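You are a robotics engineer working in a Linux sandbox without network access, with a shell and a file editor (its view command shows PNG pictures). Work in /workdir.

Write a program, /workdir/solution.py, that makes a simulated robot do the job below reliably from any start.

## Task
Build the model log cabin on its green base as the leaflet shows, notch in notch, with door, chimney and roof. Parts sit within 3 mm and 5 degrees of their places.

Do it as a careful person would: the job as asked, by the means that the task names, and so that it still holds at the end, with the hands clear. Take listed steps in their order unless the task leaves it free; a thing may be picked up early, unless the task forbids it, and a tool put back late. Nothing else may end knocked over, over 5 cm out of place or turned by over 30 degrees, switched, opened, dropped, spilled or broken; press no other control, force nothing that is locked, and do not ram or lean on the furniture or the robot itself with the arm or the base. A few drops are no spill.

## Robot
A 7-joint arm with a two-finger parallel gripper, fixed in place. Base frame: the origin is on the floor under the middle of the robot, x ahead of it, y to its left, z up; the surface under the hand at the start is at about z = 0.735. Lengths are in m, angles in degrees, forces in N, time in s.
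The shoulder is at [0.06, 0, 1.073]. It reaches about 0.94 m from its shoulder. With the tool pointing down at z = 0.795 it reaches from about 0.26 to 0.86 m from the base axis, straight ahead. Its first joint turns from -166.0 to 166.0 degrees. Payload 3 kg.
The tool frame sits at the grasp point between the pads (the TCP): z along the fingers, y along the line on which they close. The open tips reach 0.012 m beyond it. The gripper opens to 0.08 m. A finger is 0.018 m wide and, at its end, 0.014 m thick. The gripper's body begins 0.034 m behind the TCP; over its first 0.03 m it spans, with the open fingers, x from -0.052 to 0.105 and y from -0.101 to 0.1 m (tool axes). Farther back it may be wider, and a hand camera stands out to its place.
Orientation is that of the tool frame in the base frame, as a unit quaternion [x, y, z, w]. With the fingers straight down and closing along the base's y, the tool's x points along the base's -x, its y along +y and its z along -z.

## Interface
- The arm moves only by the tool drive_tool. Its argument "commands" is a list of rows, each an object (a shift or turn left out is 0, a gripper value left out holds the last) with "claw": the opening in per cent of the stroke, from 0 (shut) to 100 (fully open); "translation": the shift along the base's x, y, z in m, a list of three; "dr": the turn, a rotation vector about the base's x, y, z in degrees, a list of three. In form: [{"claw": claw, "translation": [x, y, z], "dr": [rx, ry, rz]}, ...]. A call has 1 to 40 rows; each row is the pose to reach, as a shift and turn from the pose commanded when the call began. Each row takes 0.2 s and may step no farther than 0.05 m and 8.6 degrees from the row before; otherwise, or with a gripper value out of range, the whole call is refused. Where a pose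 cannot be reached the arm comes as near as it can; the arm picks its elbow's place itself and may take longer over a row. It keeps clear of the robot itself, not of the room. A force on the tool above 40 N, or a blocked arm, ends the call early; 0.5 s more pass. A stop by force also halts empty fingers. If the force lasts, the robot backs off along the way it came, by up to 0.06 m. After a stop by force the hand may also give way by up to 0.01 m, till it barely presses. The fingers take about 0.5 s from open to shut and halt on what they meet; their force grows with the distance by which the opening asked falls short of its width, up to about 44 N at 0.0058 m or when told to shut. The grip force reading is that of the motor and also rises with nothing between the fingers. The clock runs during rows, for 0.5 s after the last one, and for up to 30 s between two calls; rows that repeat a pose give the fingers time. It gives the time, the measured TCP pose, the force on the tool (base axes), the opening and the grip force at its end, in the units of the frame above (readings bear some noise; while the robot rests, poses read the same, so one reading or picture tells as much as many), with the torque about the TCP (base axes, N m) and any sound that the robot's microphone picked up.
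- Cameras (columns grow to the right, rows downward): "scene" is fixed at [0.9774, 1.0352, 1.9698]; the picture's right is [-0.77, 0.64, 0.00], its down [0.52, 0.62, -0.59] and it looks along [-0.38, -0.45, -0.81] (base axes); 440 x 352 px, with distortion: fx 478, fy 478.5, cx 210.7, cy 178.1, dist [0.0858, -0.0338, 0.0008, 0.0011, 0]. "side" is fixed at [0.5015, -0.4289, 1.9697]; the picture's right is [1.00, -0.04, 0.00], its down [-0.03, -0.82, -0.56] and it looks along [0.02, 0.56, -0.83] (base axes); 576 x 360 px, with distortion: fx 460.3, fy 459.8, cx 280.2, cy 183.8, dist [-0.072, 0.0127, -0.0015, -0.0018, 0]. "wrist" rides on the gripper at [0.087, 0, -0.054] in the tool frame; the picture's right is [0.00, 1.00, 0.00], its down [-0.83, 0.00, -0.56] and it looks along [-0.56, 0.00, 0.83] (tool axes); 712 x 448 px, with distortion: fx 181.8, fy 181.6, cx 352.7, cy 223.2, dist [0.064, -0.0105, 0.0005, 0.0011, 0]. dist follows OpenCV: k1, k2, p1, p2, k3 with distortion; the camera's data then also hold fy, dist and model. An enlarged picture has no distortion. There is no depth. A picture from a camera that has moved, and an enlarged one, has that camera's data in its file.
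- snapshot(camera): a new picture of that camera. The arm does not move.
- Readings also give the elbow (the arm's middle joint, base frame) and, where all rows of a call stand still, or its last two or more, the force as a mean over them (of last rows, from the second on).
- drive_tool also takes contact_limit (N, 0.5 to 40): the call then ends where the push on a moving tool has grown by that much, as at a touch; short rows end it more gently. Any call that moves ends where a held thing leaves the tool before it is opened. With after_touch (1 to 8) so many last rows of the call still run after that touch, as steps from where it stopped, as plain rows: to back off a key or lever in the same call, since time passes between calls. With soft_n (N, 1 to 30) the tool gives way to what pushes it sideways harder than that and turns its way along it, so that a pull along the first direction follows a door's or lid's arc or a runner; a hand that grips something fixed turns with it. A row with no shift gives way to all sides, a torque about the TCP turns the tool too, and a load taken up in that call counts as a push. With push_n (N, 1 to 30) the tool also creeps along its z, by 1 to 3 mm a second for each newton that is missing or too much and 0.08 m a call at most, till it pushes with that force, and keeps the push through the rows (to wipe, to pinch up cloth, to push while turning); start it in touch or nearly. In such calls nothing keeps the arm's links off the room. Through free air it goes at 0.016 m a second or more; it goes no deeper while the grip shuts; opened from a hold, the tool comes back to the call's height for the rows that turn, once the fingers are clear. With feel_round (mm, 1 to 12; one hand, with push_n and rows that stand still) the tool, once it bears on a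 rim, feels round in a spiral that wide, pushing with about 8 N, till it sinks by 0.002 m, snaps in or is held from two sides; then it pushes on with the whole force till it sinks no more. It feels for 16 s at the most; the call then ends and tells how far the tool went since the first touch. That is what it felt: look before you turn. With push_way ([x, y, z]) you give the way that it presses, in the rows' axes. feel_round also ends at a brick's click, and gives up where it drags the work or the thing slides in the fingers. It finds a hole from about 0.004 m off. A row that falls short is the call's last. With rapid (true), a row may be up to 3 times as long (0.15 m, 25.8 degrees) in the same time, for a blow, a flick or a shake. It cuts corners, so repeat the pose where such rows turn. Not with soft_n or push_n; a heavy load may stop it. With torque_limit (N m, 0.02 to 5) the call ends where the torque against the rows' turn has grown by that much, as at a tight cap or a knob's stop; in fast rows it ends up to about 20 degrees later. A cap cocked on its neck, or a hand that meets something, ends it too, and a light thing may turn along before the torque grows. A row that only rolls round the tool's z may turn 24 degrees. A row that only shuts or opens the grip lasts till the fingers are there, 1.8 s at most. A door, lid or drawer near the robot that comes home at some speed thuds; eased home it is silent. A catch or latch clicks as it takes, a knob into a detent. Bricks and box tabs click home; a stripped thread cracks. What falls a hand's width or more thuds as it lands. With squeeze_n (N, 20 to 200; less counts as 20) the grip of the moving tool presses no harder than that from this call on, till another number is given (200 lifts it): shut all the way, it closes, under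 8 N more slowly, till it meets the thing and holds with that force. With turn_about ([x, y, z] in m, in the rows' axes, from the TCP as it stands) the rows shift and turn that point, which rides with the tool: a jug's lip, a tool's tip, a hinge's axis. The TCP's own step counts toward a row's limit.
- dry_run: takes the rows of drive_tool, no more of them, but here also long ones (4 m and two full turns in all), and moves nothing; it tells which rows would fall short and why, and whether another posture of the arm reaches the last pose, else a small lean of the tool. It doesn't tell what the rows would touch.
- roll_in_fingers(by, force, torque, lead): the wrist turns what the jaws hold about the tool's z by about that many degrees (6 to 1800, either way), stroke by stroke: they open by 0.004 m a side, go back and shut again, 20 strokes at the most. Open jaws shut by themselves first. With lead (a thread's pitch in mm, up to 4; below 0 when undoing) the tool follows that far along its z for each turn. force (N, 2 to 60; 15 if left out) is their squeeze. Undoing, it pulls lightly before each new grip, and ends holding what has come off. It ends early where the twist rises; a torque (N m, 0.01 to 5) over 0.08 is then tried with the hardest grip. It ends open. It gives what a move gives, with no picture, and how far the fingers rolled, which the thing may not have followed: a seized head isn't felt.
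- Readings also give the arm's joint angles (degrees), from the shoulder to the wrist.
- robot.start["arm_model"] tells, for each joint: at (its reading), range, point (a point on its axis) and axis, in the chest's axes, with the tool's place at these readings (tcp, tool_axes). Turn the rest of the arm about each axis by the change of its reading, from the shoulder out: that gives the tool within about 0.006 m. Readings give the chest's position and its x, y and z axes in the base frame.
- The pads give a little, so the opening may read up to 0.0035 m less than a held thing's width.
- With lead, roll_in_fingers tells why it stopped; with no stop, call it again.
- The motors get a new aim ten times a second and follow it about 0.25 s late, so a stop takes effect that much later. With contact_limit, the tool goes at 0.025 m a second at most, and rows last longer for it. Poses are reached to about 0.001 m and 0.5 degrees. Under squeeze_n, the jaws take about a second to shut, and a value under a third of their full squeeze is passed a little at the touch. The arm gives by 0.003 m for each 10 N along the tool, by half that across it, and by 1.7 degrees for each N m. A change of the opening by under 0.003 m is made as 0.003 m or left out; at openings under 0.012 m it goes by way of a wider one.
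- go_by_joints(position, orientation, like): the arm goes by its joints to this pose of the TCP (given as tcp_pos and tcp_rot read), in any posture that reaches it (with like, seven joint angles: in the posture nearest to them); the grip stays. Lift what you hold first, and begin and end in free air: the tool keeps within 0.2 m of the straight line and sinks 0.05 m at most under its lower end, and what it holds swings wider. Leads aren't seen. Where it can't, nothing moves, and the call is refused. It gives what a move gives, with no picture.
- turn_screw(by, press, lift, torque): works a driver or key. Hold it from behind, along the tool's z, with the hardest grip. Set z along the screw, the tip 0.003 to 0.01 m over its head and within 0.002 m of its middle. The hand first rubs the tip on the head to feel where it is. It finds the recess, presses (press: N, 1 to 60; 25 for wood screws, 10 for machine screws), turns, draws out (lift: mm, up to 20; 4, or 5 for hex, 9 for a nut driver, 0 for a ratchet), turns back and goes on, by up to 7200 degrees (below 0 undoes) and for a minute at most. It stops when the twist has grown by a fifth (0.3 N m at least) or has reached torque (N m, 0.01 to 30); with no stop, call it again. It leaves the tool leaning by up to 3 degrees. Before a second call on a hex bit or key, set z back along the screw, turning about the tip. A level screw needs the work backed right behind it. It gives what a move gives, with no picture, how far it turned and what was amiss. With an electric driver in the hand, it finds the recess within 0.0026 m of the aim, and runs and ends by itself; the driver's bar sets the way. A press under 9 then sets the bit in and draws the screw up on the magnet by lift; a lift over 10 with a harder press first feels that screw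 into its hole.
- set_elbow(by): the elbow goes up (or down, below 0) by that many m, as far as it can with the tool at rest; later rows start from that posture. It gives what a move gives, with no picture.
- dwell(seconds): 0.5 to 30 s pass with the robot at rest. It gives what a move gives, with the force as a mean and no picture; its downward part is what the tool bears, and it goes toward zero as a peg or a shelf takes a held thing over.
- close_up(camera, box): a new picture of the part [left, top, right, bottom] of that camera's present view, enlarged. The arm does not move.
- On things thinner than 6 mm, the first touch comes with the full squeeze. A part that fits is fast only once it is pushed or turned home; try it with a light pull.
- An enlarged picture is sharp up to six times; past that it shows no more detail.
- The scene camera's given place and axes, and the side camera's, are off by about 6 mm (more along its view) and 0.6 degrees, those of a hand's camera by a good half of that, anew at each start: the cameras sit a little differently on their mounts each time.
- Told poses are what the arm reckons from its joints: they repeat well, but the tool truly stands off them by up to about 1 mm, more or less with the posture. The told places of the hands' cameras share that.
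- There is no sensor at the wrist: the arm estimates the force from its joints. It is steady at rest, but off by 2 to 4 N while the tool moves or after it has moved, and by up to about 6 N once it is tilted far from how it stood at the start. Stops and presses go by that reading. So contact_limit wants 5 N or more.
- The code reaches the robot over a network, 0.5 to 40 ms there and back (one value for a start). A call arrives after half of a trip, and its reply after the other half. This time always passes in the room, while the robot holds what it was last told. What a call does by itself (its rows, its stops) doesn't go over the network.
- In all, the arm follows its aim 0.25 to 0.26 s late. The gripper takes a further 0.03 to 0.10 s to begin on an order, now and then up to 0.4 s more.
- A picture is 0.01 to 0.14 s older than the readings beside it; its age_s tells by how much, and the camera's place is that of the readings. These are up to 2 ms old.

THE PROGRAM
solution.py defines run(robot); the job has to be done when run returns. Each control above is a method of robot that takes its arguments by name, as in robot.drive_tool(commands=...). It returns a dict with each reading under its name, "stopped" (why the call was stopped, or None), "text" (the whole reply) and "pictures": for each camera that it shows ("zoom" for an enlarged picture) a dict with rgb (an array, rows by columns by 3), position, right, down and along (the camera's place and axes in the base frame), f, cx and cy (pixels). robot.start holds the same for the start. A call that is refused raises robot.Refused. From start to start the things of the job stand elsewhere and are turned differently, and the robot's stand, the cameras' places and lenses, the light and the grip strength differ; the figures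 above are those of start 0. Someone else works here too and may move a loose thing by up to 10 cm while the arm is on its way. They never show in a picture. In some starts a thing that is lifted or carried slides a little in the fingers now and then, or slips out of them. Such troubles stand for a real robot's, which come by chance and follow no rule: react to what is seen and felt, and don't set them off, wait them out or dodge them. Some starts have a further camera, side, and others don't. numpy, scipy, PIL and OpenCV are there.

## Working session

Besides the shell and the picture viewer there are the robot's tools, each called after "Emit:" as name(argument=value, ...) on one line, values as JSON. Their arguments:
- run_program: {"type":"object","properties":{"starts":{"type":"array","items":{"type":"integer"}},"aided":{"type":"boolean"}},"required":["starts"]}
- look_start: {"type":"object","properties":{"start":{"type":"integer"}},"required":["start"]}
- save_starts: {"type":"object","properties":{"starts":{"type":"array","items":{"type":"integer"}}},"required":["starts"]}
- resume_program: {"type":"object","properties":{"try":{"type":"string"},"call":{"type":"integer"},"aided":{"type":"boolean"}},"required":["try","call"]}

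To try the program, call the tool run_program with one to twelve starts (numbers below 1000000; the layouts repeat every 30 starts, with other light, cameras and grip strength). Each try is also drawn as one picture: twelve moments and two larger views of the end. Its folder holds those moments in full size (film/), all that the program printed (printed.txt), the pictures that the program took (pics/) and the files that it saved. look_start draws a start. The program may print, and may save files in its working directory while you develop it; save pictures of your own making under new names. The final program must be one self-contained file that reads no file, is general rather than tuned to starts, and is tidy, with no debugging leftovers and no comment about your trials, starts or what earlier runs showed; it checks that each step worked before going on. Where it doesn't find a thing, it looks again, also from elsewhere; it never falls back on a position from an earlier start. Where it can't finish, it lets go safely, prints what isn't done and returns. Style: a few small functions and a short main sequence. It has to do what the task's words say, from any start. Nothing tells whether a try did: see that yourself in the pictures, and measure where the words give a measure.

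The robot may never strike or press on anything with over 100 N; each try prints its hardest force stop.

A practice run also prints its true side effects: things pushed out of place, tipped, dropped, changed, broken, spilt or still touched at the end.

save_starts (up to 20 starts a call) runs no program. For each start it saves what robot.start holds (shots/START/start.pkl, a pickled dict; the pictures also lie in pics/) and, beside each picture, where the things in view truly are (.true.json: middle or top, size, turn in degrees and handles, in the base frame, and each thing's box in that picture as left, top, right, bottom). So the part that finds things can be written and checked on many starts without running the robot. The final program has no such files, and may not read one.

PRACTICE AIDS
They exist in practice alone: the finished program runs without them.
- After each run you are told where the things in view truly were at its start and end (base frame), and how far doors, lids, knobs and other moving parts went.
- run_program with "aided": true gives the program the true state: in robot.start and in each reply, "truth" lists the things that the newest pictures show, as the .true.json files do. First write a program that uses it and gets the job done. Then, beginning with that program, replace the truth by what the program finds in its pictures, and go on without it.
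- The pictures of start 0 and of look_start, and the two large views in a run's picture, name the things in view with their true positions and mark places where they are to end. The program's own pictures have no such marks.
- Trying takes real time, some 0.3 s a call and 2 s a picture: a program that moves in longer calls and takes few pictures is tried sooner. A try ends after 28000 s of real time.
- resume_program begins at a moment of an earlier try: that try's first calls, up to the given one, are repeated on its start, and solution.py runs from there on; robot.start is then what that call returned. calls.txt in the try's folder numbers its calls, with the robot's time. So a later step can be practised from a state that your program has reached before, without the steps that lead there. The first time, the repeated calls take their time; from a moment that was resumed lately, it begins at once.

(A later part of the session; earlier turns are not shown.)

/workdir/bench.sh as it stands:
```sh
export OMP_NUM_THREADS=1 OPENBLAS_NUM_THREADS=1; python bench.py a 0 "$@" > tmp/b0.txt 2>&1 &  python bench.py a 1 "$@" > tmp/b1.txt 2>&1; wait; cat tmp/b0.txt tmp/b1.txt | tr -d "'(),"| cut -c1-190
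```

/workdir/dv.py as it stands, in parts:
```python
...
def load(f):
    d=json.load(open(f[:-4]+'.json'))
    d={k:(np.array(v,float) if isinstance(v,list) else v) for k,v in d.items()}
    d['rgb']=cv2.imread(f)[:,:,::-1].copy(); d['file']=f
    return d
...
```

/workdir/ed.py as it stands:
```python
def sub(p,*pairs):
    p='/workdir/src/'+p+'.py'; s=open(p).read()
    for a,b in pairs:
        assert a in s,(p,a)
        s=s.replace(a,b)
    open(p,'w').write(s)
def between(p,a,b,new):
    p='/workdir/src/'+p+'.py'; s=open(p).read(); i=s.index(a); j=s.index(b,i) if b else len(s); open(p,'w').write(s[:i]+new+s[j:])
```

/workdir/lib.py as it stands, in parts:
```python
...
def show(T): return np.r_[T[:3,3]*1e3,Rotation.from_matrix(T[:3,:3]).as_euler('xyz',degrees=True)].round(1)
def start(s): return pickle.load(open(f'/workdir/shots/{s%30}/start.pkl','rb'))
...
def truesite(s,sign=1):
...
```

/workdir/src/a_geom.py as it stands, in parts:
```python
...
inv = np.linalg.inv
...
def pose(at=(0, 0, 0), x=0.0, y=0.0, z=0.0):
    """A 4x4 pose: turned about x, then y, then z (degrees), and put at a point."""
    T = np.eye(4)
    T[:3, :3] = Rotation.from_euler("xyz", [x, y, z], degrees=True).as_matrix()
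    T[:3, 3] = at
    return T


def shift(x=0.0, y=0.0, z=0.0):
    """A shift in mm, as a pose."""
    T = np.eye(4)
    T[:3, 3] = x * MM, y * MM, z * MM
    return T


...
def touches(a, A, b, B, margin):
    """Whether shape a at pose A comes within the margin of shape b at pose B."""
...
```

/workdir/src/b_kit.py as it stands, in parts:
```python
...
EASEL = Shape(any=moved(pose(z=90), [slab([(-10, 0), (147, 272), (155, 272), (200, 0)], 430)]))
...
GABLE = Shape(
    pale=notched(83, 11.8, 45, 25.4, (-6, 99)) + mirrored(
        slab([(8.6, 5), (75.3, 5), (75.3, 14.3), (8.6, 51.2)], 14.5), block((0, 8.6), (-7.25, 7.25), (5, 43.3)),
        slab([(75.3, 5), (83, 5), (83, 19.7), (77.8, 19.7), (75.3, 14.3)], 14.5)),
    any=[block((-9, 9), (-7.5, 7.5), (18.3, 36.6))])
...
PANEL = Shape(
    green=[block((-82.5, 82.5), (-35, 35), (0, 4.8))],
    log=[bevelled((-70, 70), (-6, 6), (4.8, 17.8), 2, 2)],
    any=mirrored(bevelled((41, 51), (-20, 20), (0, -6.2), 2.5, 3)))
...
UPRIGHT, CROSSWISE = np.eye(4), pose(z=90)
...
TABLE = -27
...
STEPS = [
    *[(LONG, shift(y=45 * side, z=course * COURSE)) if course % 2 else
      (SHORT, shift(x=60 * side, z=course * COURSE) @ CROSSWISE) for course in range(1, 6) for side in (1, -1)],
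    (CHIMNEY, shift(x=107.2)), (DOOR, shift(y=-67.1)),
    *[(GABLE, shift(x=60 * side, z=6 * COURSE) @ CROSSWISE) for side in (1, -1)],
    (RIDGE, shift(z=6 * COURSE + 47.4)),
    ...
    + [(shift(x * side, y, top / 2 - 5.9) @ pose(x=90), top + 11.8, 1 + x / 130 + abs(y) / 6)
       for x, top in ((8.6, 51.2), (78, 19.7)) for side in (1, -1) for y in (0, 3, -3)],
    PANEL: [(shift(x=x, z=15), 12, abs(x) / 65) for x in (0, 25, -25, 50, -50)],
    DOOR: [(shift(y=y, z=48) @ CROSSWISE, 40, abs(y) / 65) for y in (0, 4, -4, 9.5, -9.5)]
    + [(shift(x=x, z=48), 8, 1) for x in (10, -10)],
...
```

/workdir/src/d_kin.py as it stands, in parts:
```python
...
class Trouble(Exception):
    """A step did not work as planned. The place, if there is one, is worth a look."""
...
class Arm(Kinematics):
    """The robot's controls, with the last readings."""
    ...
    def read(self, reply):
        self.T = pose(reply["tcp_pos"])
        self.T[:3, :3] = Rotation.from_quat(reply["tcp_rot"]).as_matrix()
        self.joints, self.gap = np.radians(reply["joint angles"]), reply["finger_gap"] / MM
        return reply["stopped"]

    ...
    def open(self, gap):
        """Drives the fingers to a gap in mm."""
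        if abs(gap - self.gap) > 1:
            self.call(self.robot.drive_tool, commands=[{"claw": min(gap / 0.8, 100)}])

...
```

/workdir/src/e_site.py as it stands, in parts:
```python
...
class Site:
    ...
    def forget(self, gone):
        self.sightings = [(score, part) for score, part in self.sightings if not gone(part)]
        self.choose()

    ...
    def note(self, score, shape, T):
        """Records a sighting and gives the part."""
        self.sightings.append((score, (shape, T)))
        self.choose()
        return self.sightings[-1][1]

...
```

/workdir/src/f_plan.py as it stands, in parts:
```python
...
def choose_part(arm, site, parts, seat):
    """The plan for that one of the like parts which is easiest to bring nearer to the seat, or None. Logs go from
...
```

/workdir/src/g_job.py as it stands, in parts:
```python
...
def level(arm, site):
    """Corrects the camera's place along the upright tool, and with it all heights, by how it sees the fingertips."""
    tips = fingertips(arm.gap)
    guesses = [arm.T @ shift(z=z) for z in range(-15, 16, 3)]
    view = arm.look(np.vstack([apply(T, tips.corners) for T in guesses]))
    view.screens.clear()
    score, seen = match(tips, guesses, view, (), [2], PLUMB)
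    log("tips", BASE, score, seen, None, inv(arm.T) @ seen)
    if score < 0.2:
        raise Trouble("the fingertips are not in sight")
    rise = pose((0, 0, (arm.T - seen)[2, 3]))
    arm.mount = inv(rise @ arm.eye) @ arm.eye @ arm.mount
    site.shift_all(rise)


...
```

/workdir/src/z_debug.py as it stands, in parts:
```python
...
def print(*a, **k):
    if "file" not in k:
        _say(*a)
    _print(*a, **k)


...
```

```bash
cd /workdir; cat > t77.py <<'E'
# gutter gable: which layouts can grip it
exec(open('lib.py').read())
class R: pass
seen=set()
for s in map(int,sys.argv[1:]):
    S=truesite(s); B=S.base; r=R(); r.start=start(s); arm=Arm(r); out=[]; t0=time.time()
    import glob as G
    f=[x for x in sorted(G.glob('runs/0[45]*/snaps.pkl')) if int(x.split('start')[1].split('/')[0])%30==s]
    if f: S.fixtures[1]=(EASEL,[T for n,T in pickle.load(open(f[-1],'rb'))[0]['fixtures'] if n=='EASEL'][0])
    S.forget(lambda p:p[0] not in (PANEL,)); S.built=tuple(range(13))
    for y in (112,116,122,135):
        T=B@shift(252,y,TABLE+11.8)@pose(x=-96); S.forget(lambda p:p[0] is GABLE); part=S.note(1,GABLE,T)
        if touches(GABLE,T,*S.fixtures[1],0): out.append('leaf'); continue
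        plan=choose_part(arm,S,[part],STEPS[13][1]); out.append(f'w{plan.width:.0f}c{plan.cost:.1f}' if plan else 'NO')
    print(s,(B[:2,3]*1e3).round(),show(inv(B)@S.fixtures[1][1])[[0,1,5]],out,'%.0fs'%(time.time()-t0),flush=True)
E
export OMP_NUM_THREADS=1 OPENBLAS_NUM_THREADS=1; python t77.py 0 1 2 3 4 5 6 7 8 9 10 11 12 13 14 > tmp/b0.txt 2>&1 & python t77.py 15 16 17 18 19 20 21 22 23 24 25 26 27 28 29 > tmp/b1.txt 2>&1; wait; cat tmp/b0.txt tmp/b1.txt | tr -d "',"| sed 's/  */ /g'; grep -m3 tips runs/050_start205/log.txt
```

```text
0 [531. 428.] [-74.4 157.4 -7.2] [NO NO NO NO] 7s
1 [531. 358.] [-66.7 146.5 3.2] [NO NO NO NO] 7s
2 [420. 472.] [-54.2 170.6 -8.5] [w32c5.4 w32c5.4 w32c5.8 w32c5.3] 80s
3 [528. 76.] [ -3.1 156.5 -5.1] [leaf leaf leaf leaf] 0s
4 [531. 428.] [ 25.4 125. 1.2] [leaf leaf leaf leaf] 0s
5 [389. 499.] [ 5.4 157. -0.8] [leaf leaf leaf leaf] 0s
6 [460. 428.] [ 11.6 147.1 -5.5] [leaf leaf leaf leaf] 0s
7 [357. 457.] [ 19.5 143.9 -4.9] [leaf leaf leaf leaf] 0s
8 [394. 420.] [-25.6 172.8 -11.3] [leaf leaf leaf leaf] 0s
9 [495. 464.] [ -1.1 144.2 -0.5] [leaf leaf leaf leaf] 0s
10 [460. 428.] [-49.5 139.2 -0.1] [w32c5.6 w32c5.6 w32c5.6 w32c3.5] 57s
11 [495. 464.] [ -1.4 147.4 -1.4] [leaf leaf leaf leaf] 0s
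12 [531. 499.] [ -5.2 165.3 2.6] [NO NO NO NO] 7s
13 [460. 499.] [-76.3 173.3 11. ] [NO NO NO NO] 7s
14 [531. 358.] [-71.7 125.8 -1.5] [NO NO NO NO] 8s
15 [495. 393.] [ 61.1 166.1 12.4] [NO NO NO NO] 8s
16 [678. -74.] [-90.9 152.6 5. ] [NO NO NO NO] 8s
17 [528. 26.] [ 24.1 172.3 -4.3] [leaf leaf leaf leaf] 0s
18 [462. 425.] [-10.1 152.1 1. ] [w32c5.6 w32c5.6 leaf leaf] 20s
19 [460. 358.] [ 2.7 156.9 -1.4] [leaf leaf leaf leaf] 0s
20 [531. 428.] [-25.2 136.5 4.9] [NO NO NO leaf] 5s
21 [531. 358.] [-85.7 167.4 -3.6] [NO NO NO NO] 7s
22 [424. 393.] [ 28. 169.5 1.5] [w32c5.5 leaf leaf leaf] 1s
23 [460. 428.] [-18.6 156.2 1.7] [w32c5.6 w32c5.6 w32c5.6 leaf] 38s
24 [528. 26.] [-81.9 152.1 -7.8] [w32c5.5 w32c5.5 w32c5.4 w32c4.9] 5s
25 [354. 464.] [ 56.9 171.2 11.5] [w32c5.5 w32c5.5 w32c5.4 w32c4.9] 28s
26 [495. 322.] [ 0.2 137.2 -2.3] [leaf leaf leaf leaf] 0s
27 [495. 393.] [ -0.3 155.5 -0.7] [leaf leaf leaf leaf] 0s
28 [424. 393.] [ 5.6 171.5 5. ] [w32c5.4 w32c5.4 w32c5.3 w32c4.8] 4s
29 [ 528. -124.] [-72.3 163. 4.2] [w32c5.4 w63c4.8 w63c4.8 w63c4.8] 5s
c37 tips  0.19 [ 663.9  182.8  929.6 -179.9   -0.2 -163.1] [-0.   0.   1.7 -0.  -0.  -0. ] 
c37 Trying again: the fingertips are not in sight
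c102 tips  0.34 [ 663.8  179.4  931.8 -179.9   -0.1 -163.3] [-0.   0.   1.4  0.   0.  -0. ] 
```

```bash
cd /workdir && cat > e5.py <<'E'
from ed import *
sub('b_kit',('''for side in (1, -1) for y in (0, 3, -3)],
''','''for side in (1, -1) for y in (0, 3, -3)]
    + [(shift(70.35 * side, y, -16.7) @ CROSSWISE, 25.3, 3) for side in (1, -1) for y in (0, 3.2, -3.2)],
'''))
sub('g_job',('''    if score < 0.2:
        raise Trouble("the fingertips''','''    if score < 0.12:
        raise Trouble("the fingertips'''))
E
python e5.py; sed -i 's/\*S.fixtures\[1\],0)/*S.fixtures[1],-9*MM)/' t77.py
export OMP_NUM_THREADS=1 OPENBLAS_NUM_THREADS=1; python t77.py 0 1 3 4 5 6 9 11 12 > tmp/b0.txt 2>&1 & python t77.py 13 14 15 16 20 21 26 27 > tmp/b1.txt 2>&1; wait; cat tmp/b0.txt tmp/b1.txt | tr -d "',"| sed 's/  */ /g'; cat t63.py
```

```text
0 [531. 428.] [-74.4 157.4 -7.2] [NO NO NO NO] 7s
1 [531. 358.] [-66.7 146.5 3.2] [NO NO NO NO] 8s
3 [528. 76.] [ -3.1 156.5 -5.1] [w32c5.4 w32c5.4 leaf leaf] 2s
4 [531. 428.] [ 25.4 125. 1.2] [leaf leaf leaf leaf] 0s
5 [389. 499.] [ 5.4 157. -0.8] [w25c6.6 w25c6.6 w32c5.4 leaf] 55s
6 [460. 428.] [ 11.6 147.1 -5.5] [leaf leaf leaf leaf] 0s
9 [495. 464.] [ -1.1 144.2 -0.5] [NO NO leaf leaf] 4s
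11 [495. 464.] [ -1.4 147.4 -1.4] [NO NO leaf leaf] 4s
12 [531. 499.] [ -5.2 165.3 2.6] [NO NO NO NO] 7s
13 [460. 499.] [-76.3 173.3 11. ] [w25c6.7 NO NO NO] 10s
14 [531. 358.] [-71.7 125.8 -1.5] [NO NO NO NO] 9s
15 [495. 393.] [ 61.1 166.1 12.4] [w25c6.5 w25c6.5 w25c6.5 NO] 8s
16 [678. -74.] [-90.9 152.6 5. ] [NO NO NO NO] 10s
20 [531. 428.] [-25.2 136.5 4.9] [NO NO NO NO] 8s
21 [531. 358.] [-85.7 167.4 -3.6] [NO NO NO NO] 9s
26 [495. 322.] [ 0.2 137.2 -2.3] [leaf leaf leaf leaf] 0s
27 [495. 393.] [ -0.3 155.5 -0.7] [w25c6.4 w25c6.4 w25c6.4 leaf] 4s
exec(open('lib.py').read())
class R: pass
run=sys.argv[1]; r=R(); r.start=start(int(run.split('start')[1])); arm=Arm(r)
n=len(pickle.load(open(f'runs/{run}/snaps.pkl','rb')))
S,sn=snapsite(run,min(n-1,12)); B=S.base; S.built=tuple(range(12)); S.forget(lambda p:p[0] in (LONG,SHORT,DOOR,CHIMNEY))
print(show(B),[(NAME[a],show(inv(B)@b)[[0,1,5]].round().astype(int).tolist()) for a,b in S.loose])
def why(T,g,part,o):
    if not clear(hand_at(T,g),[],S.floor): return 'floor'
    w=[NAME[x[0]] for x in [part,*o,(APRON,S.mat)] if not clear(hand_at(T,g),[x],-9)]
    if w: return w[0]
    q=arm.solve(T)
    if q is None: return 'ik'
    if not handy(q,T): return 'handy'
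    if not arm_clear(arm,q,o,S.floor): return 'arm:'+','.join(NAME[x[0]] for x in o if not arm_clear(arm,q,[x],-9))
    return 'ok' if opening(arm,S,T,[g],o,[part]) else 'other'
poses,widths,awk=grips(GABLE)
for part in S.parts(GABLE):
    res=collections.defaultdict(collections.Counter)
    for j in np.flatnonzero(widths>20):
        T=part[1]@poses[j]; l=np.degrees(np.arccos(-T[2,2]))
        if l<65: res[(widths[j],int(np.sign(poses[j][0,3])),int(round(np.degrees(np.arcsin(-poses[j][0,2]))/15)*15))][why(T,widths[j]+7,part,S.things(part))]+=1
    print(show(inv(B)@part[1]))
    for k in sorted(res):
        if k[1]*k[2]>0 and abs(k[2])>=30: print('  ',k,dict(res[k]))
```

```bash
cd /workdir && wc -l src/*.py && cat src/a_geom.py src/b_kit.py
```

```text
  203 src/a_geom.py
  119 src/b_kit.py
  255 src/c_view.py
  154 src/d_kin.py
  221 src/e_site.py
  259 src/f_plan.py
  446 src/g_job.py
   99 src/z_debug.py
 1756 total
"""Builds the model log cabin.

Every thing is known as a solid model. The hand camera finds the models by their edges and colours. Each part
is then gripped in a way that is free of collisions at both ends, measured in the hand over its place,
lowered by feel, let go and checked.
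"""
import collections
import contextlib
import functools
import itertools

import cv2
import numpy as np
from scipy.spatial import ConvexHull, cKDTree
from scipy.spatial.transform import Rotation

MM = 0.001
inv = np.linalg.inv
norm = np.linalg.norm


# ---------------------------------------------------------------- Poses and solids

def pose(at=(0, 0, 0), x=0.0, y=0.0, z=0.0):
    """A 4x4 pose: turned about x, then y, then z (degrees), and put at a point."""
    T = np.eye(4)
    T[:3, :3] = Rotation.from_euler("xyz", [x, y, z], degrees=True).as_matrix()
    T[:3, 3] = at
    return T


def shift(x=0.0, y=0.0, z=0.0):
    """A shift in mm, as a pose."""
    T = np.eye(4)
    T[:3, 3] = x * MM, y * MM, z * MM
    return T


def nudge(step):
    """The pose of a shift and a rotation vector (radians)."""
    T = np.eye(4)
    T[:3, :3] = cv2.Rodrigues(np.asarray(step[3:6], float))[0]
    T[:3, 3] = step[:3]
    return T


def turn(A, B):
    """The rotation vector (degrees, base axes) that leads from one pose to another."""
    return Rotation.from_matrix(B[:3, :3] @ A[:3, :3].T).as_rotvec(degrees=True)


def near(A, B, distance, angle):
    """Whether two poses agree within so many mm and degrees."""
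    return norm((A - B)[:3, 3]) < distance * MM and norm(turn(A, B)) < angle


def straight(A, B, stride):
    """Poses on the straight way from A to B, at most a stride apart."""
    step = np.r_[(B - A)[:3, 3], np.radians(turn(A, B))]
    count, pivot = int(max(norm(step[:3]) / stride, norm(step[3:]) / 0.1)) + 1, pose(A[:3, 3])
    return [pivot @ nudge(step * (k + 1) / count) @ inv(pivot) @ A for k in range(count)]


def apply(T, points):
    return points @ T[:3, :3].T + T[:3, 3]


def unit(v):
    return v / np.maximum(norm(v, axis=-1, keepdims=True), 1e-12)


def block(x, y, z):
    """The corners of a box given by its spans in mm."""
    return np.array(list(itertools.product(x, y, z))) * MM


def bevelled(x, y, z, width, height):
    """A box whose edges at the second z are bevelled."""
    narrow = [np.add(span, (width, -width)) for span in (x, y)]
    return np.vstack([block(x, y, (z[0], z[1] - height * np.sign(z[1] - z[0]))), block(*narrow, z[1:])])


def slab(outline, thickness):
    """An outline of (x, z) in mm, drawn out along y."""
    return np.array([(x, y, z) for x, z in outline for y in (-thickness / 2, thickness / 2)]) * MM


def rod(x, radius, z):
    """A round piece along x, cut flat to the span z."""
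    lo, hi = np.arcsin(np.clip(np.array(z) / radius, -1, 1))
    angles = np.linspace(lo, hi, 1 + round((hi - lo) / np.pi * 12))
    return np.array([(end, side * radius * np.cos(a), radius * np.sin(a))
                     for end in x for side in (-1, 1) for a in angles]) * MM


def notched(half, radius, notch, width, cut, rest=(-99, 99)):
    """A log along x with notches at +-notch, where only the span of z named by cut is left."""
    ends = [-half, -notch - width / 2, -notch + width / 2, notch - width / 2, notch + width / 2, half]
    return [rod(ends[i:i + 2], radius, cut if i % 2 else rest) for i in range(5)]


def moved(T, solids):
    return [apply(T, corners) for corners in solids]


def mirrored(*solids):
    """The solids and their copies half a turn about z."""
    return [*solids, *moved(pose(z=180), solids)]


class Shape:
    """A union of convex solids, given as lists of corner points under the names of their paints."""

    def __init__(self, **paints):
        self.paints, self.planes, samples, names = paints, [], [], []
        for name, solids in paints.items():
            hulls = [ConvexHull(corners) for corners in solids]
            planes = [np.unique(h.equations.round(7), axis=0) for h in hulls]
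            samples.append(self.bare(np.vstack([self.edge_samples(h) for h in hulls]), planes))
            names += [name] * len(samples[-1])
            self.planes += planes
        self.point, self.tangent, self.n1, self.n2 = np.vstack(samples).transpose(1, 0, 2)
        self.paint = np.array([list(PAINTS).index(name) for name in names])
        self.sharp = np.sum(self.n1 * self.n2, axis=1) < 0.9
        self.inner = self.point - 3 * MM * unit(self.n1 + self.n2)
        self.corners = np.vstack([corners for solids in paints.values() for corners in solids])
        self.low, self.high = self.corners.min(0), self.corners.max(0)
        self.middle, self.radius = (self.low + self.high) / 2, norm(self.high - self.low) / 2

    @staticmethod
    def edge_samples(hull):
        """Rows of (point, tangent, the two faces' normals) along the edges of a hull."""
        rows = []
        for i, (triangle, neighbours) in enumerate(zip(hull.simplices, hull.neighbors)):
            for k, j in enumerate(neighbours):
                n1, n2 = hull.equations[[i, j], :3]
                a, b = hull.points[np.delete(triangle, k)]
                if i < j and n1 @ n2 < 0.9999:
                    count = int(norm(b - a) / (2.5 * MM)) + 1
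                    along = a + (b - a) * (np.arange(count)[:, None] + 0.5) / count
                    rows.append(np.stack(np.broadcast_arrays(along, unit(b - a), n1, n2), axis=1))
        return np.vstack(rows)

    def bare(self, edges, planes):
        """The samples that are still edges, outer or inner ones, when the solids are joined."""
        point, _, n1, n2 = edges.transpose(1, 0, 2)
        out, side = 0.2 * MM * unit(n1 + n2), 0.2 * MM * unit(n1 - n2)
        first, second, both = (self.distance(point + probe, planes) > 0
                               for probe in (0.35 * out + side, 0.35 * out - side, 2 * out))
        edges[~first, 2] *= -1
        edges[~second, 3] *= -1
        return edges[first & second | (first ^ second) & ~both]

    def distance(self, points, planes=None):
        """About how far points (in the shape's frame) lie outside it; below 0 inside."""
        return np.min([(points @ p[:, :3].T + p[:, 3]).max(-1) for p in planes or self.planes], axis=0)

    def hides(self, points, eye):
        """Which points (in the shape's frame) it hides from the eye."""
        hidden = np.zeros(len(points), bool)
        for p in self.planes:
            outside = points @ p[:, :3].T + p[:, 3] + 0.15 * MM
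            slope = (eye - points) @ p[:, :3].T + 1e-12
            cut = -outside / slope
            hidden |= np.where(slope < 0, cut, 0).max(1).clip(0) < np.where(slope > 0, cut, 1).min(1).clip(None, 1)
        return hidden

    def outline(self, eye):
        """Indices of the edge samples that show from the eye (in the shape's frame)."""
        facing1, facing2 = (np.sum(n * (eye - self.point), axis=1) > 0 for n in (self.n1, self.n2))
        index = np.flatnonzero((facing1 ^ facing2) | (facing1 & self.sharp))
        return index[~self.hides(self.point[index], eye)]


def touches(a, A, b, B, margin):
    """Whether shape a at pose A comes within the margin of shape b at pose B."""
    middle = (A[:3, :3] @ a.middle + A[:3, 3] - B[:3, 3]) @ B[:3, :3]
    if (abs(middle - b.middle) > b.high - b.middle + a.radius + margin).any():
        return False
    for one, other, T in ((a, b, inv(B) @ A), (b, a, inv(A) @ B)):
        if (abs(apply(T, one.middle) - other.middle) - abs(T[:3, :3]) @ (one.high - one.middle) > other.high - other.middle + margin).any():
            return False
        points = apply(T, one.point)
        points = points[np.all((points > other.low - margin) & (points < other.high + margin), axis=1)]
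        if len(points) and other.distance(points).min() < margin:
            return True
    return False


def resting(shape, T):
    """The shape turned as by T, with its middle over the origin and its lowest point at z = 0."""
    return pose(-np.r_[apply(T, shape.middle)[:2], apply(T, shape.corners)[:, 2].min()]) @ T


# How well the a and b of a Lab colour suit each paint: 0 or less not at all, 1 or more fully.
PAINTS = {
    "log": lambda a, b: np.minimum((a - 5) / 10, (b - 0.6 * a) / 6),
    "red": lambda a, b: np.minimum((a - 10) / 10, (1.3 * a - b) / 6),
    "green": lambda a, b: (-a - 3) / 6,
    "pale": lambda a, b: np.minimum((b - 2) / 8, (0.62 * b - a + 3) / 6),
    "grey": lambda a, b: (28 - np.hypot(a, b)) / 10,
    "any": lambda a, b: np.ones_like(a),
}


# ---------------------------------------------------------------- The kit (mm)

def socket(x, y, height):
    """A rim with a lead-in round an opening of the given half sizes."""
    def wall(inner, length):
        outline = [(0, 0), (4.3, 0), (4.3, height), (1.5, height), (0, height - 1.5)]
        return slab([(inner + u, z) for u, z in outline], 2 * length + 8.6)
    return mirrored(wall(x, y), apply(pose(z=90), wall(y, x)))


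@functools.cache
def fingers(gap):
    """The fingers in the tool's frame, opened by that many mm."""
    g = gap / 2
    return Shape(any=mirrored(
        block((-9, 9), (g, g + 14), (-5.6, 12)), block((-10.5, 10.5), (g + 13, g + 26), (-34, -22)),
        np.vstack([block((-9, 9), (g + 8, g + 15), [-5.6]), block((-10.5, 10.5), (g + 17, g + 26), [-22])])))


def fingertips(gap):
    """What the hand camera sees of the fingers' ends: dark pads on pale backs."""
    pad, back = (mirrored(block((-9, 9), np.add(span, gap / 2), (-5.6, 9))) for span in ((0, 9.5), (9.5, 13.5)))
    return Shape(grey=pad, any=back)


PALM = Shape(any=[np.vstack([block((-19, 19), (-101, 101), [-33]), block((-24, 24), (-106, 106), [-43]),
                             block((-34, 34), (-106, 106), (-75, -107))]),
                  block((-56, -29), (-17, 17), (-87, -42)), block((-48, 48), (-48, 48), (-170, -105))])
CAMERA = Shape(any=[block((70, 118), (-20, 20), (-90, -45)), block((30, 80), (-10, 10), (-107, -68))])
BASE = Shape(
    green=[bevelled((-105.3, 132.4), (-92, 92), (-18, 0), 1.6, 3.5)],
    log=mirrored(*moved(shift(x=60) @ pose(z=90), notched(75, 12, 45, 25.3, (0, 6), (0, 99)))),
    grey=moved(shift(y=-67.1), socket(20.5, 4.5, 10)) + moved(shift(x=107.2), socket(15.5, 18.5, 12)))
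MAT = Shape(grey=[block((-438, 438), (-148, 148), (0, 9)), *moved(shift(-392.5, 101.5, 9), socket(20.5, 4.5, 10))])
APRON = Shape(any=[block((-441, 441), (-151, 151), (0, 9))])
TABLE_TOP = Shape(any=[block((-605, 605), (-200, 500), (-9, 200))])
LEAFLET = Shape(grey=moved(shift(z=9) @ pose(x=-30), [block((-210, 210), (0, 1), (0, 297))]))
EASEL = Shape(any=moved(pose(z=90), [slab([(-10, 0), (147, 272), (155, 272), (200, 0)], 430)]))
LONG = Shape(log=notched(90, 12, 60, 25.4, (-6, 6)))
SHORT = Shape(log=notched(75, 12, 45, 25.4, (-6, 6)))
RIDGE = Shape(log=notched(85, 7.9, 60, 15.3, (-4.1, 4.1)))
GABLE = Shape(
    pale=notched(83, 11.8, 45, 25.4, (-6, 99)) + mirrored(
        slab([(8.6, 5), (75.3, 5), (75.3, 14.3), (8.6, 51.2)], 14.5), block((0, 8.6), (-7.25, 7.25), (5, 43.3)),
        slab([(75.3, 5), (83, 5), (83, 19.7), (77.8, 19.7), (75.3, 14.3)], 14.5)),
    any=[block((-9, 9), (-7.5, 7.5), (18.3, 36.6))])
GABLE.paint[(GABLE.point[:, 2] < 7 * MM) & (abs(GABLE.point[:, 0]) < 82.5 * MM)] = list(PAINTS).index("log")
PANEL = Shape(
    green=[block((-82.5, 82.5), (-35, 35), (0, 4.8))],
    log=[bevelled((-70, 70), (-6, 6), (4.8, 17.8), 2, 2)],
    any=mirrored(bevelled((41, 51), (-20, 20), (0, -6.2), 2.5, 3)))
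DOOR = Shape(red=[block((-20, 20), (-4, 4), (0, 58))], any=[block((-10.3, 10.3), (-4.3, 4.3), (35.8, 50.2))])
CHIMNEY = Shape(grey=[block((-15, 15), (-18, 18), (0, 121.6)), block((-17, 17), (-20, 20), (121.6, 129))],
                any=[block((-9, 9), (-12, 12), (128, 129.2))])

NAMES = {LONG: "long log", SHORT: "short log", RIDGE: "ridge pole", GABLE: "gable", PANEL: "roof panel",
         DOOR: "door", CHIMNEY: "chimney"}
LOGS = LONG, SHORT, RIDGE
UPRIGHT, CROSSWISE = np.eye(4), pose(z=90)
SURFACE, HIGH = 0.735, 0.37
TABLE = -27
COURSE = 12.3
HOVER, LIFT = 60, 40

# The leaflet's steps: each part with its seat, measured from the middle of the cabin on top of the base.
STEPS = [
    *[(LONG, shift(y=45 * side, z=course * COURSE)) if course % 2 else
      (SHORT, shift(x=60 * side, z=course * COURSE) @ CROSSWISE) for course in range(1, 6) for side in (1, -1)],
    (CHIMNEY, shift(x=107.2)), (DOOR, shift(y=-67.1)),
    *[(GABLE, shift(x=60 * side, z=6 * COURSE) @ CROSSWISE) for side in (1, -1)],
    (RIDGE, shift(z=6 * COURSE + 47.4)),
    *[(PANEL, pose(z=side) @ shift(y=-44.2, z=6 * COURSE + 31.5) @ pose(x=28.95)) for side in (180, 0)]]


@functools.cache
def cabin(steps):
    """The base with the parts of these steps, as one shape."""
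    paints = collections.defaultdict(list)
    for shape, seat in [(BASE, UPRIGHT), *[STEPS[step] for step in steps]]:
        for name, solids in shape.paints.items():
            paints[name] += moved(seat, solids)
    return Shape(**paints)


def log_pinches(width, *offsets):
    return [(shift(x=x * side) @ pose(x=roll), width, x / 65)
            for x in offsets for side in (1, -1)[:1 + bool(x)] for roll in range(0, 180, 5)]


def end_pinches(x):
    """Pinches of a log's end piece, with one finger in the notch."""
    return [(pose(x=roll) @ shift(x=x * side, z=11.7) @ CROSSWISE, 17.3, 3) for side in (1, -1) for roll in (0, 180)]


# Where each part can be pinched: the middle between the pads, with y as the line of closing, the width
# and how unsure the hold is.
PINCHES = {
    LONG: log_pinches(23, 0, 18, 36.6, 46, 75, 83) + end_pinches(81.35),
    SHORT: log_pinches(23, 0, 20, 31, 68) + end_pinches(66.35),
    RIDGE: log_pinches(15, 0, 20, 38, 50, 79),
    GABLE: [(shift(x=x, z=31 - abs(x) / 6), 14.5, abs(x) / 65) for x in (0, 20, -20, 36, -36, 46, -46)]
    + [(shift(x * side, y, top / 2 - 5.9) @ pose(x=90), top + 11.8, 1 + x / 130 + abs(y) / 6)
       for x, top in ((8.6, 51.2), (78, 19.7)) for side in (1, -1) for y in (0, 3, -3)]
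    + [(shift(70.35 * side, y, -16.7) @ CROSSWISE, 25.3, 3) for side in (1, -1) for y in (0, 3.2, -3.2)],
    PANEL: [(shift(x=x, z=15), 12, abs(x) / 65) for x in (0, 25, -25, 50, -50)],
    DOOR: [(shift(y=y, z=48) @ CROSSWISE, 40, abs(y) / 65) for y in (0, 4, -4, 9.5, -9.5)]
    + [(shift(x=x, z=48), 8, 1) for x in (10, -10)],
    CHIMNEY: [(shift(z=z) @ way, width, (105 - z) / 65)
              for z in (105, 65) for way, width in ((UPRIGHT, 36), (CROSSWISE, 30))]}

# How far the tool may lean from upright to take or set a part, in degrees.
LEANS = {shape: 42 if shape in LOGS else 62 for shape in NAMES} | {GABLE: 92}

# The ways in which parts can rest on the table, the best to set them down in first.
RESTS = {shape: [UPRIGHT] for shape in NAMES} | {
    DOOR: [UPRIGHT, pose(x=90), pose(y=90)], CHIMNEY: [UPRIGHT, pose(x=90), pose(y=90)],
    GABLE: [pose(y=90), pose(x=96), UPRIGHT]}
```

```bash
cd /workdir && cat src/f_plan.py
```

```text
# ---------------------------------------------------------------- Planning

# By how many mm the fingers may open wider than a part, the best first.
TAKING, LEAVING = np.array([16, 10, 7]), np.array([20, 10, 5])
EXTREMES = np.vstack([PALM.corners[:4], CAMERA.corners[:8]])


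def clear(movers, things, floor, margin=1.5 * MM):
    """Whether the moving shapes keep a margin to the things and the table."""
    return (all(apply(T, shape.corners)[:, 2].min() > floor + margin for shape, T in movers)
            and not any(touches(*mover, *thing, margin) for mover in movers for thing in things))


def hand_at(T, gap):
    return [(fingers(round(gap)), T), (PALM, T), (CAMERA, T)]


def arm_clear(arm, joints, things, floor):
    """Whether the forearm and the wrist, taken as a row of balls, keep off the things and the table."""
    tool, points, axes = arm.forward(joints)
    balls = np.vstack([np.linspace(points[3], points[4], 6), points[4] + np.outer((0.04, -0.04), axes[5]),
                       (tool @ shift(z=-200))[:3, 3]])
    return balls[:, 2].min() > floor + 0.09 and all(
        shape.distance(apply(inv(T), balls)).min() > 0.08
        for shape, T in things if shape is EASEL or T[2, 3] + 2 * shape.radius + 0.08 > balls[:, 2].min())


@functools.cache
def grips(shape):
    """Every way to hold a part: the tool's poses in the part's frame, the widths held and how awkward each is."""
    rows = [(at @ pose(y=pitch) @ pose(z=side) @ shift(z=-depth), width, risk + depth / 15)
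            for at, width, risk in PINCHES[shape] for pitch in range(0, 360, 15) for side in (0, 180) for depth in (4, 8)]
    return [np.array(column) for column in zip(*rows)]


def strain(arm, site, T, limit):
    """How awkward tool poses are for the arm; infinite where they lean past the limit or are plainly impossible."""
    lean = np.degrees(np.arccos(np.clip(-T[..., 2, 2], -1, 1)))
    twist = abs(arm.bearings(T)[1] - arm.limits[6].mean())
    wrist = (T @ shift(z=-207))[..., :3, 3] - arm.shoulder
    cramp = np.maximum(0.335 - norm(wrist[..., :2], axis=-1), 0)
    lowest = T[..., 2, 3] + (T[..., 2, :3] @ EXTREMES.T).min(-1)
    possible = (lean < limit) & (norm(wrist, axis=-1) < arm.span) & (lowest > site.floor)
    return np.where(possible, lean / 40 + (twist / np.pi) ** 4 + 20 * cramp, np.inf)


def handy(joints, T):
    """Whether the arm has a posture, with the elbow up, from which small moves of the tool need no great turns."""
    if joints is None:
        return False
    elbow, forearm, wrist = abs(np.degrees(joints[[2, 4, 5]]))
    return elbow < 35 and (wrist > 17 or forearm < 25 and T[2, 2] < -0.95)


def opening(arm, site, T, gaps, others, own=(), margin=1.5 * MM):
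    """The first of the gaps with which the hand has room to come to a pose and to leave it, or None.
    It keeps well off the mat's edge, since a nudge to the mat topples what stands on it."""
    def room(tool, gap, things=(*own, *others, (APRON, site.mat))):
        return clear(hand_at(tool, gap), things, site.floor, margin)

    def reached(joints):
        return handy(joints, T) and arm_clear(arm, joints, others, site.floor)

    joints = arm.solve(T) if room(T, gaps[-1]) else None
    if (not reached(joints) or not all(reached(arm.solve(away, joints)) for away in (T @ shift(z=-HOVER), shift(z=LIFT) @ T))
            or not all(room(shift(z=rise) @ T, gaps[-1], others) for rise in (10, 25, LIFT))):
        return None
    return next((gap for gap in gaps if all(room(T @ shift(z=-back), gap) for back in range(0, HOVER + 1, 10))), None)


def release_gap(arm, site, goal):
    """The gap with which the part in the hand can be let go at a pose, or None."""
    tool, gaps = goal @ inv(arm.load[1]), arm.width + LEAVING
    return (opening(arm, site, tool, gaps[:2], site.things(), margin=2.5 * MM)
            or opening(arm, site, tool, gaps[1:], site.things(), margin=0))


Plan = collections.namedtuple("Plan", "cost part tool gap grip width")
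Goal = collections.namedtuple("Goal", "pose cost useful", defaults=[0, lambda: True])


def choose_grip(arm, site, part, goals):
    """The easiest way to take a part such that it can be set at one of the goals, or None.
    The more setbacks there have been, the more the choice is left to chance."""
    (shape, T), others = part, site.things(part)
    poses, widths, awkward = grips(shape)
    tools = np.array([goal.pose for goal in goals])[:, None] @ poses
    costs = awkward + strain(arm, site, T @ poses, LEANS[shape]) + strain(arm, site, tools, LEANS[shape])
    costs += np.add.outer([goal.cost for goal in goals], np.random.default_rng(site.setbacks).random(len(poses)) * (site.setbacks // 2) / 2)
    taking = functools.cache(lambda k: opening(arm, site, T @ poses[k], widths[k] + TAKING, others, [part]))
    for j, k in zip(*np.unravel_index(np.argsort(costs, axis=None)[:np.isfinite(costs).sum()], costs.shape)):
        if (taking(k) and opening(arm, site, tools[j, k], widths[k] + LEAVING, others, [(shape, goals[j].pose)])
                and goals[j].useful()):
            return Plan(costs[j, k], part, T @ poses[k], taking(k), poses[k], widths[k])
    return None


def free_places(site, shape, rest):
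    """Goals on the mat, well away from the cabin and the edges, where a part that rests in this way has most room."""
    mat, outline, places, chosen = site.mat, apply(resting(shape, rest), shape.point[::10]), [], []
    others = cKDTree(np.vstack([apply(T, other.point[::4])[:, :2] for other, T in site.things() if other is not MAT]))
    ways = [pose(z=yaw) for yaw in range(0, 180, 30 if shape is GABLE else 90)]
    for way in ways:
        bounds = (MAT.high - abs(apply(way, outline)).max(0))[:2] / MM - 15
        bounds -= 35 * abs(way[:2, 1]) * (shape in LOGS) + np.array([0, 40]) * (shape is GABLE)
        for x, y in itertools.product(*(np.linspace(-r, r, int(r / 5) + 1) for r in bounds.clip(0))):
            T = mat @ shift(x, y, 9) @ way
            room = others.query(apply(T, outline)[:, :2])[0].min() / MM
            if abs((inv(site.base) @ T)[0, 3]) > 225 * MM and room > 15:
                places.append(Goal(T, 40 / room + abs(y) / 200))
    for place in sorted(places, key=lambda place: place.cost):
        if len(chosen) < 3 * len(ways) and not any(near(place.pose, other.pose, 70, 20) for other in chosen):
            chosen.append(place)
    return [Goal(T @ pose(z=half_turn) @ resting(shape, rest), cost)
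            for T, cost, _ in chosen for half_turn in (0, 180)[:1 + (rest is not UPRIGHT)]]


def seatings(site, shape, seat):
    """Lists of poses in which a part may be let go into its seat, the best first. Where the arm cannot lean
    enough, a panel is set on its upper edge and tips on to the slope, and a log is laid in still rolled."""
    T = site.base @ seat
    if shape is PANEL:
        return [twins(shape, T @ shift(y=36 + tilt / 8) @ pose(x=-tilt) @ shift(y=-35)) for tilt in range(0, 29, 7)]
    rolls = np.array([0, 15, 30, 45, 60] if shape in LOGS else [0])
    rises = shape.high[1] * (np.cos(np.radians(60 - rolls)) - 0.5)
    return [[twin for x in {roll, -roll} for twin in twins(shape, T @ pose((0, 0, rise), x=x))]
            for roll, rise in zip(rolls, rises)]


def destinations(arm, site, shape, seat):
    """Lists of goals to bring a part to, the best first: its seat, then free places on the mat in each way to rest.
    Of those, the ones from which it can be brought on to a better goal come first."""
    def leads_on(place, better):
        return functools.cache(lambda: any(choose_grip(arm, site, (shape, place), goals) for goals in better))

    def laid(places, roll):
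        return [Goal(twin, *rest) for T, *rest in places for x in {roll, -roll} for twin in twins(shape, T @ pose(x=x))]

    seats = [] if seat is None else [[Goal(T) for T in poses] for poses in seatings(site, shape, seat)]
    yield from seats
    better = seats[:4]
    for rest in RESTS[shape]:
        if places := free_places(site, shape, rest):
            choices = [[Goal(T, cost, leads_on(T, better)) for T, cost, _ in places], places] if seats else [places]
            yield from itertools.starmap(laid, itertools.product(choices, range(0, 91 if shape in LOGS else 1, 15)))
            better = [*better, laid(places, 0)]


def choose_part(arm, site, parts, seat):
    """The plan for that one of the like parts which is easiest to bring nearer to the seat, or None. Logs go from
    the mat's middle to its front, each making way for the next. Parts that may topple off its edge go first, and
    so do those on which a standing gable may topple."""
    def cost(plan):
        y = (inv(site.mat) @ plan.part[1])[1, 3]
        rolls = plan.part[0] in LOGS and abs(y - MAT.low[1]) > 6 * MM
        exposed = any(shape is GABLE and T[2, 2] > 0.9 for shape, T in site.neighbours(plan.part, 0.035))
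        return plan.cost + (10 * min(abs(y), 0.15) + 1.5 * (y > 0) - 2 * exposed if rolls else -10 * abs(y))

    for goals in destinations(arm, site, parts[0][0], seat):
        plans = [plan for part in parts if (plan := choose_grip(arm, site, part, goals))]
        if plans:
            return min(plans, key=cost)
    return None


def choose_goal(arm, site, seat):
    """The best pose to which the part in the hand can be brought."""
    shape, held = arm.load
    for goals in destinations(arm, site, shape, seat):
        tools = np.array([goal.pose for goal in goals]) @ inv(held)
        costs = strain(arm, site, tools, LEANS[shape] + 20) + [goal.cost for goal in goals]
        for k in np.argsort(costs)[:np.isfinite(costs).sum()]:
            if release_gap(arm, site, goals[k].pose) and goals[k].useful():
                return goals[k].pose
    raise Trouble(f"there is no place for the {NAMES[shape]}")


def hemmed_in(part, walls):
    """Whether these walls leave the hand little room straight over a part's middle."""
    poses, widths, awkward = grips(part[0])
    tools, widths = part[1] @ poses[awkward < 0.6], widths[awkward < 0.6]
    plain = np.flatnonzero(tools[:, 2, 2] < min(tools[:, 2, 2].min() + 0.001, -0.9))
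    return len(plain) > 0 and not any(clear(hand_at(tools[k], widths[k] + 10), walls, 0, 7 * MM) for k in plain)


def crossing(arm, site, a, b, margin):
    """Whether the arm and its load keep clear of everything while the joints go from a to b."""
    def free(joints):
        T = arm.forward(joints)[0]
        movers = hand_at(T, arm.gap) + ([(arm.load[0], T @ arm.load[1])] if arm.load else [])
        return clear(movers, things, site.floor, margin) and arm_clear(arm, joints, things, site.floor)

    things, span = site.things(), norm((arm.forward(a)[0] - arm.forward(b)[0])[:3, 3]) + 0.12 * abs(a - b).max()
    return all(map(free, np.linspace(a, b, int(span / 0.015) + 2)))


def find_route(arm, site, goal):
    """A free way for the hand and its load: straight up, across by the joints and straight down.
    Gives the pose at the top, the joint angles at the stages of the crossing and the margin that it keeps."""
    def climb(T, joints, height):
        while T[2, 3] < height - MM:
            higher = pose((0, 0, min(0.01, height - T[2, 3]))) @ T
            if (solved := arm.solve(higher, joints)) is None:
                break
            T, joints = higher, solved
        return T, joints

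    def inland(T, height, by):
        outward = (T[:3, 3] - arm.shoulder) * [1, 1, 0]
        return pose(unit(outward) * max(-by, 0.32 - norm(outward)) + (0, 0, max(0, height - T[2, 3]))) @ T

    def stages(a, b):
        span = max(norm((arm.forward(a)[0] - arm.forward(b)[0])[:3, 3]), 0.25 * abs(a - b)[:6].max())
        return np.linspace(a, b, int(span / 0.25) + 2)[1:]

    last = arm.solve(goal)
    detours = sorted(itertools.product((0, 0.02, 0.04, 0.07, 0.11, 0.16, 0.24, 0.33), (0, 0.06, 0.15)), key=sum)
    for margin, (rise, back) in itertools.product((10 * MM, 3 * MM), detours):
        height = min(max(arm.T[2, 3], goal[2, 3]), site.floor + 0.2) + rise
        up, first = climb(arm.T, arm.joints, height)
        between = [arm.solve(inland(T, height, back)) for T in (arm.T, goal) if back]
        if last is not None and all(joints is not None for joints in between):
            legs = list(itertools.pairwise([first, *between, climb(goal, last, height)[1]]))
            if all(crossing(arm, site, *leg, margin) for leg in legs):
                return up, np.vstack([stages(*leg) for leg in legs]), margin
    raise Trouble("there is no free way")


def follow(arm, site, up, stages, margin):
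    """Follows a route. The arm picks its own posture, so each stage is checked from where the joints truly are.
    Gives whether it got through."""
    if not near(arm.T, up, 3, 1):
        arm.move(up)
    for joints in stages:
        if not crossing(arm, site, arm.joints, joints, 0.6 * margin):
            return False
        if not (arm.load and arm.glide(joints)):
            arm.swing(joints)
    return True


def travel(arm, site, goal):
    """Takes the hand to a pose by a free way."""
    if not near(arm.T, goal, 20, 8) and not any(follow(arm, site, *find_route(arm, site, goal)) for _ in range(5)):
        raise Trouble("the arm does not keep to its way")
    if not near(arm.T, goal, 3, 1):
        arm.move(goal)


def overlook(arm, site, point, height, yaw):
    """Brings the hand about that high over a point, with the camera looking toward the yaw."""
    outward = unit((point - arm.shoulder) * [1, 1, 0])
    for aside, back, rise in itertools.product((0, 60, -60), (0, 0.06, -0.06, 0.12, 0.18, 0.25), (0, 0.08, 0.16)):
        T = pose(point - back * outward + (0, 0, height + rise), y=180, z=yaw + aside)
        if arm.solve(T) is not None and clear(hand_at(T, arm.gap), site.things(), site.floor, 20 * MM):
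            return travel(arm, site, T)
    raise Trouble("a place cannot be looked at")
```

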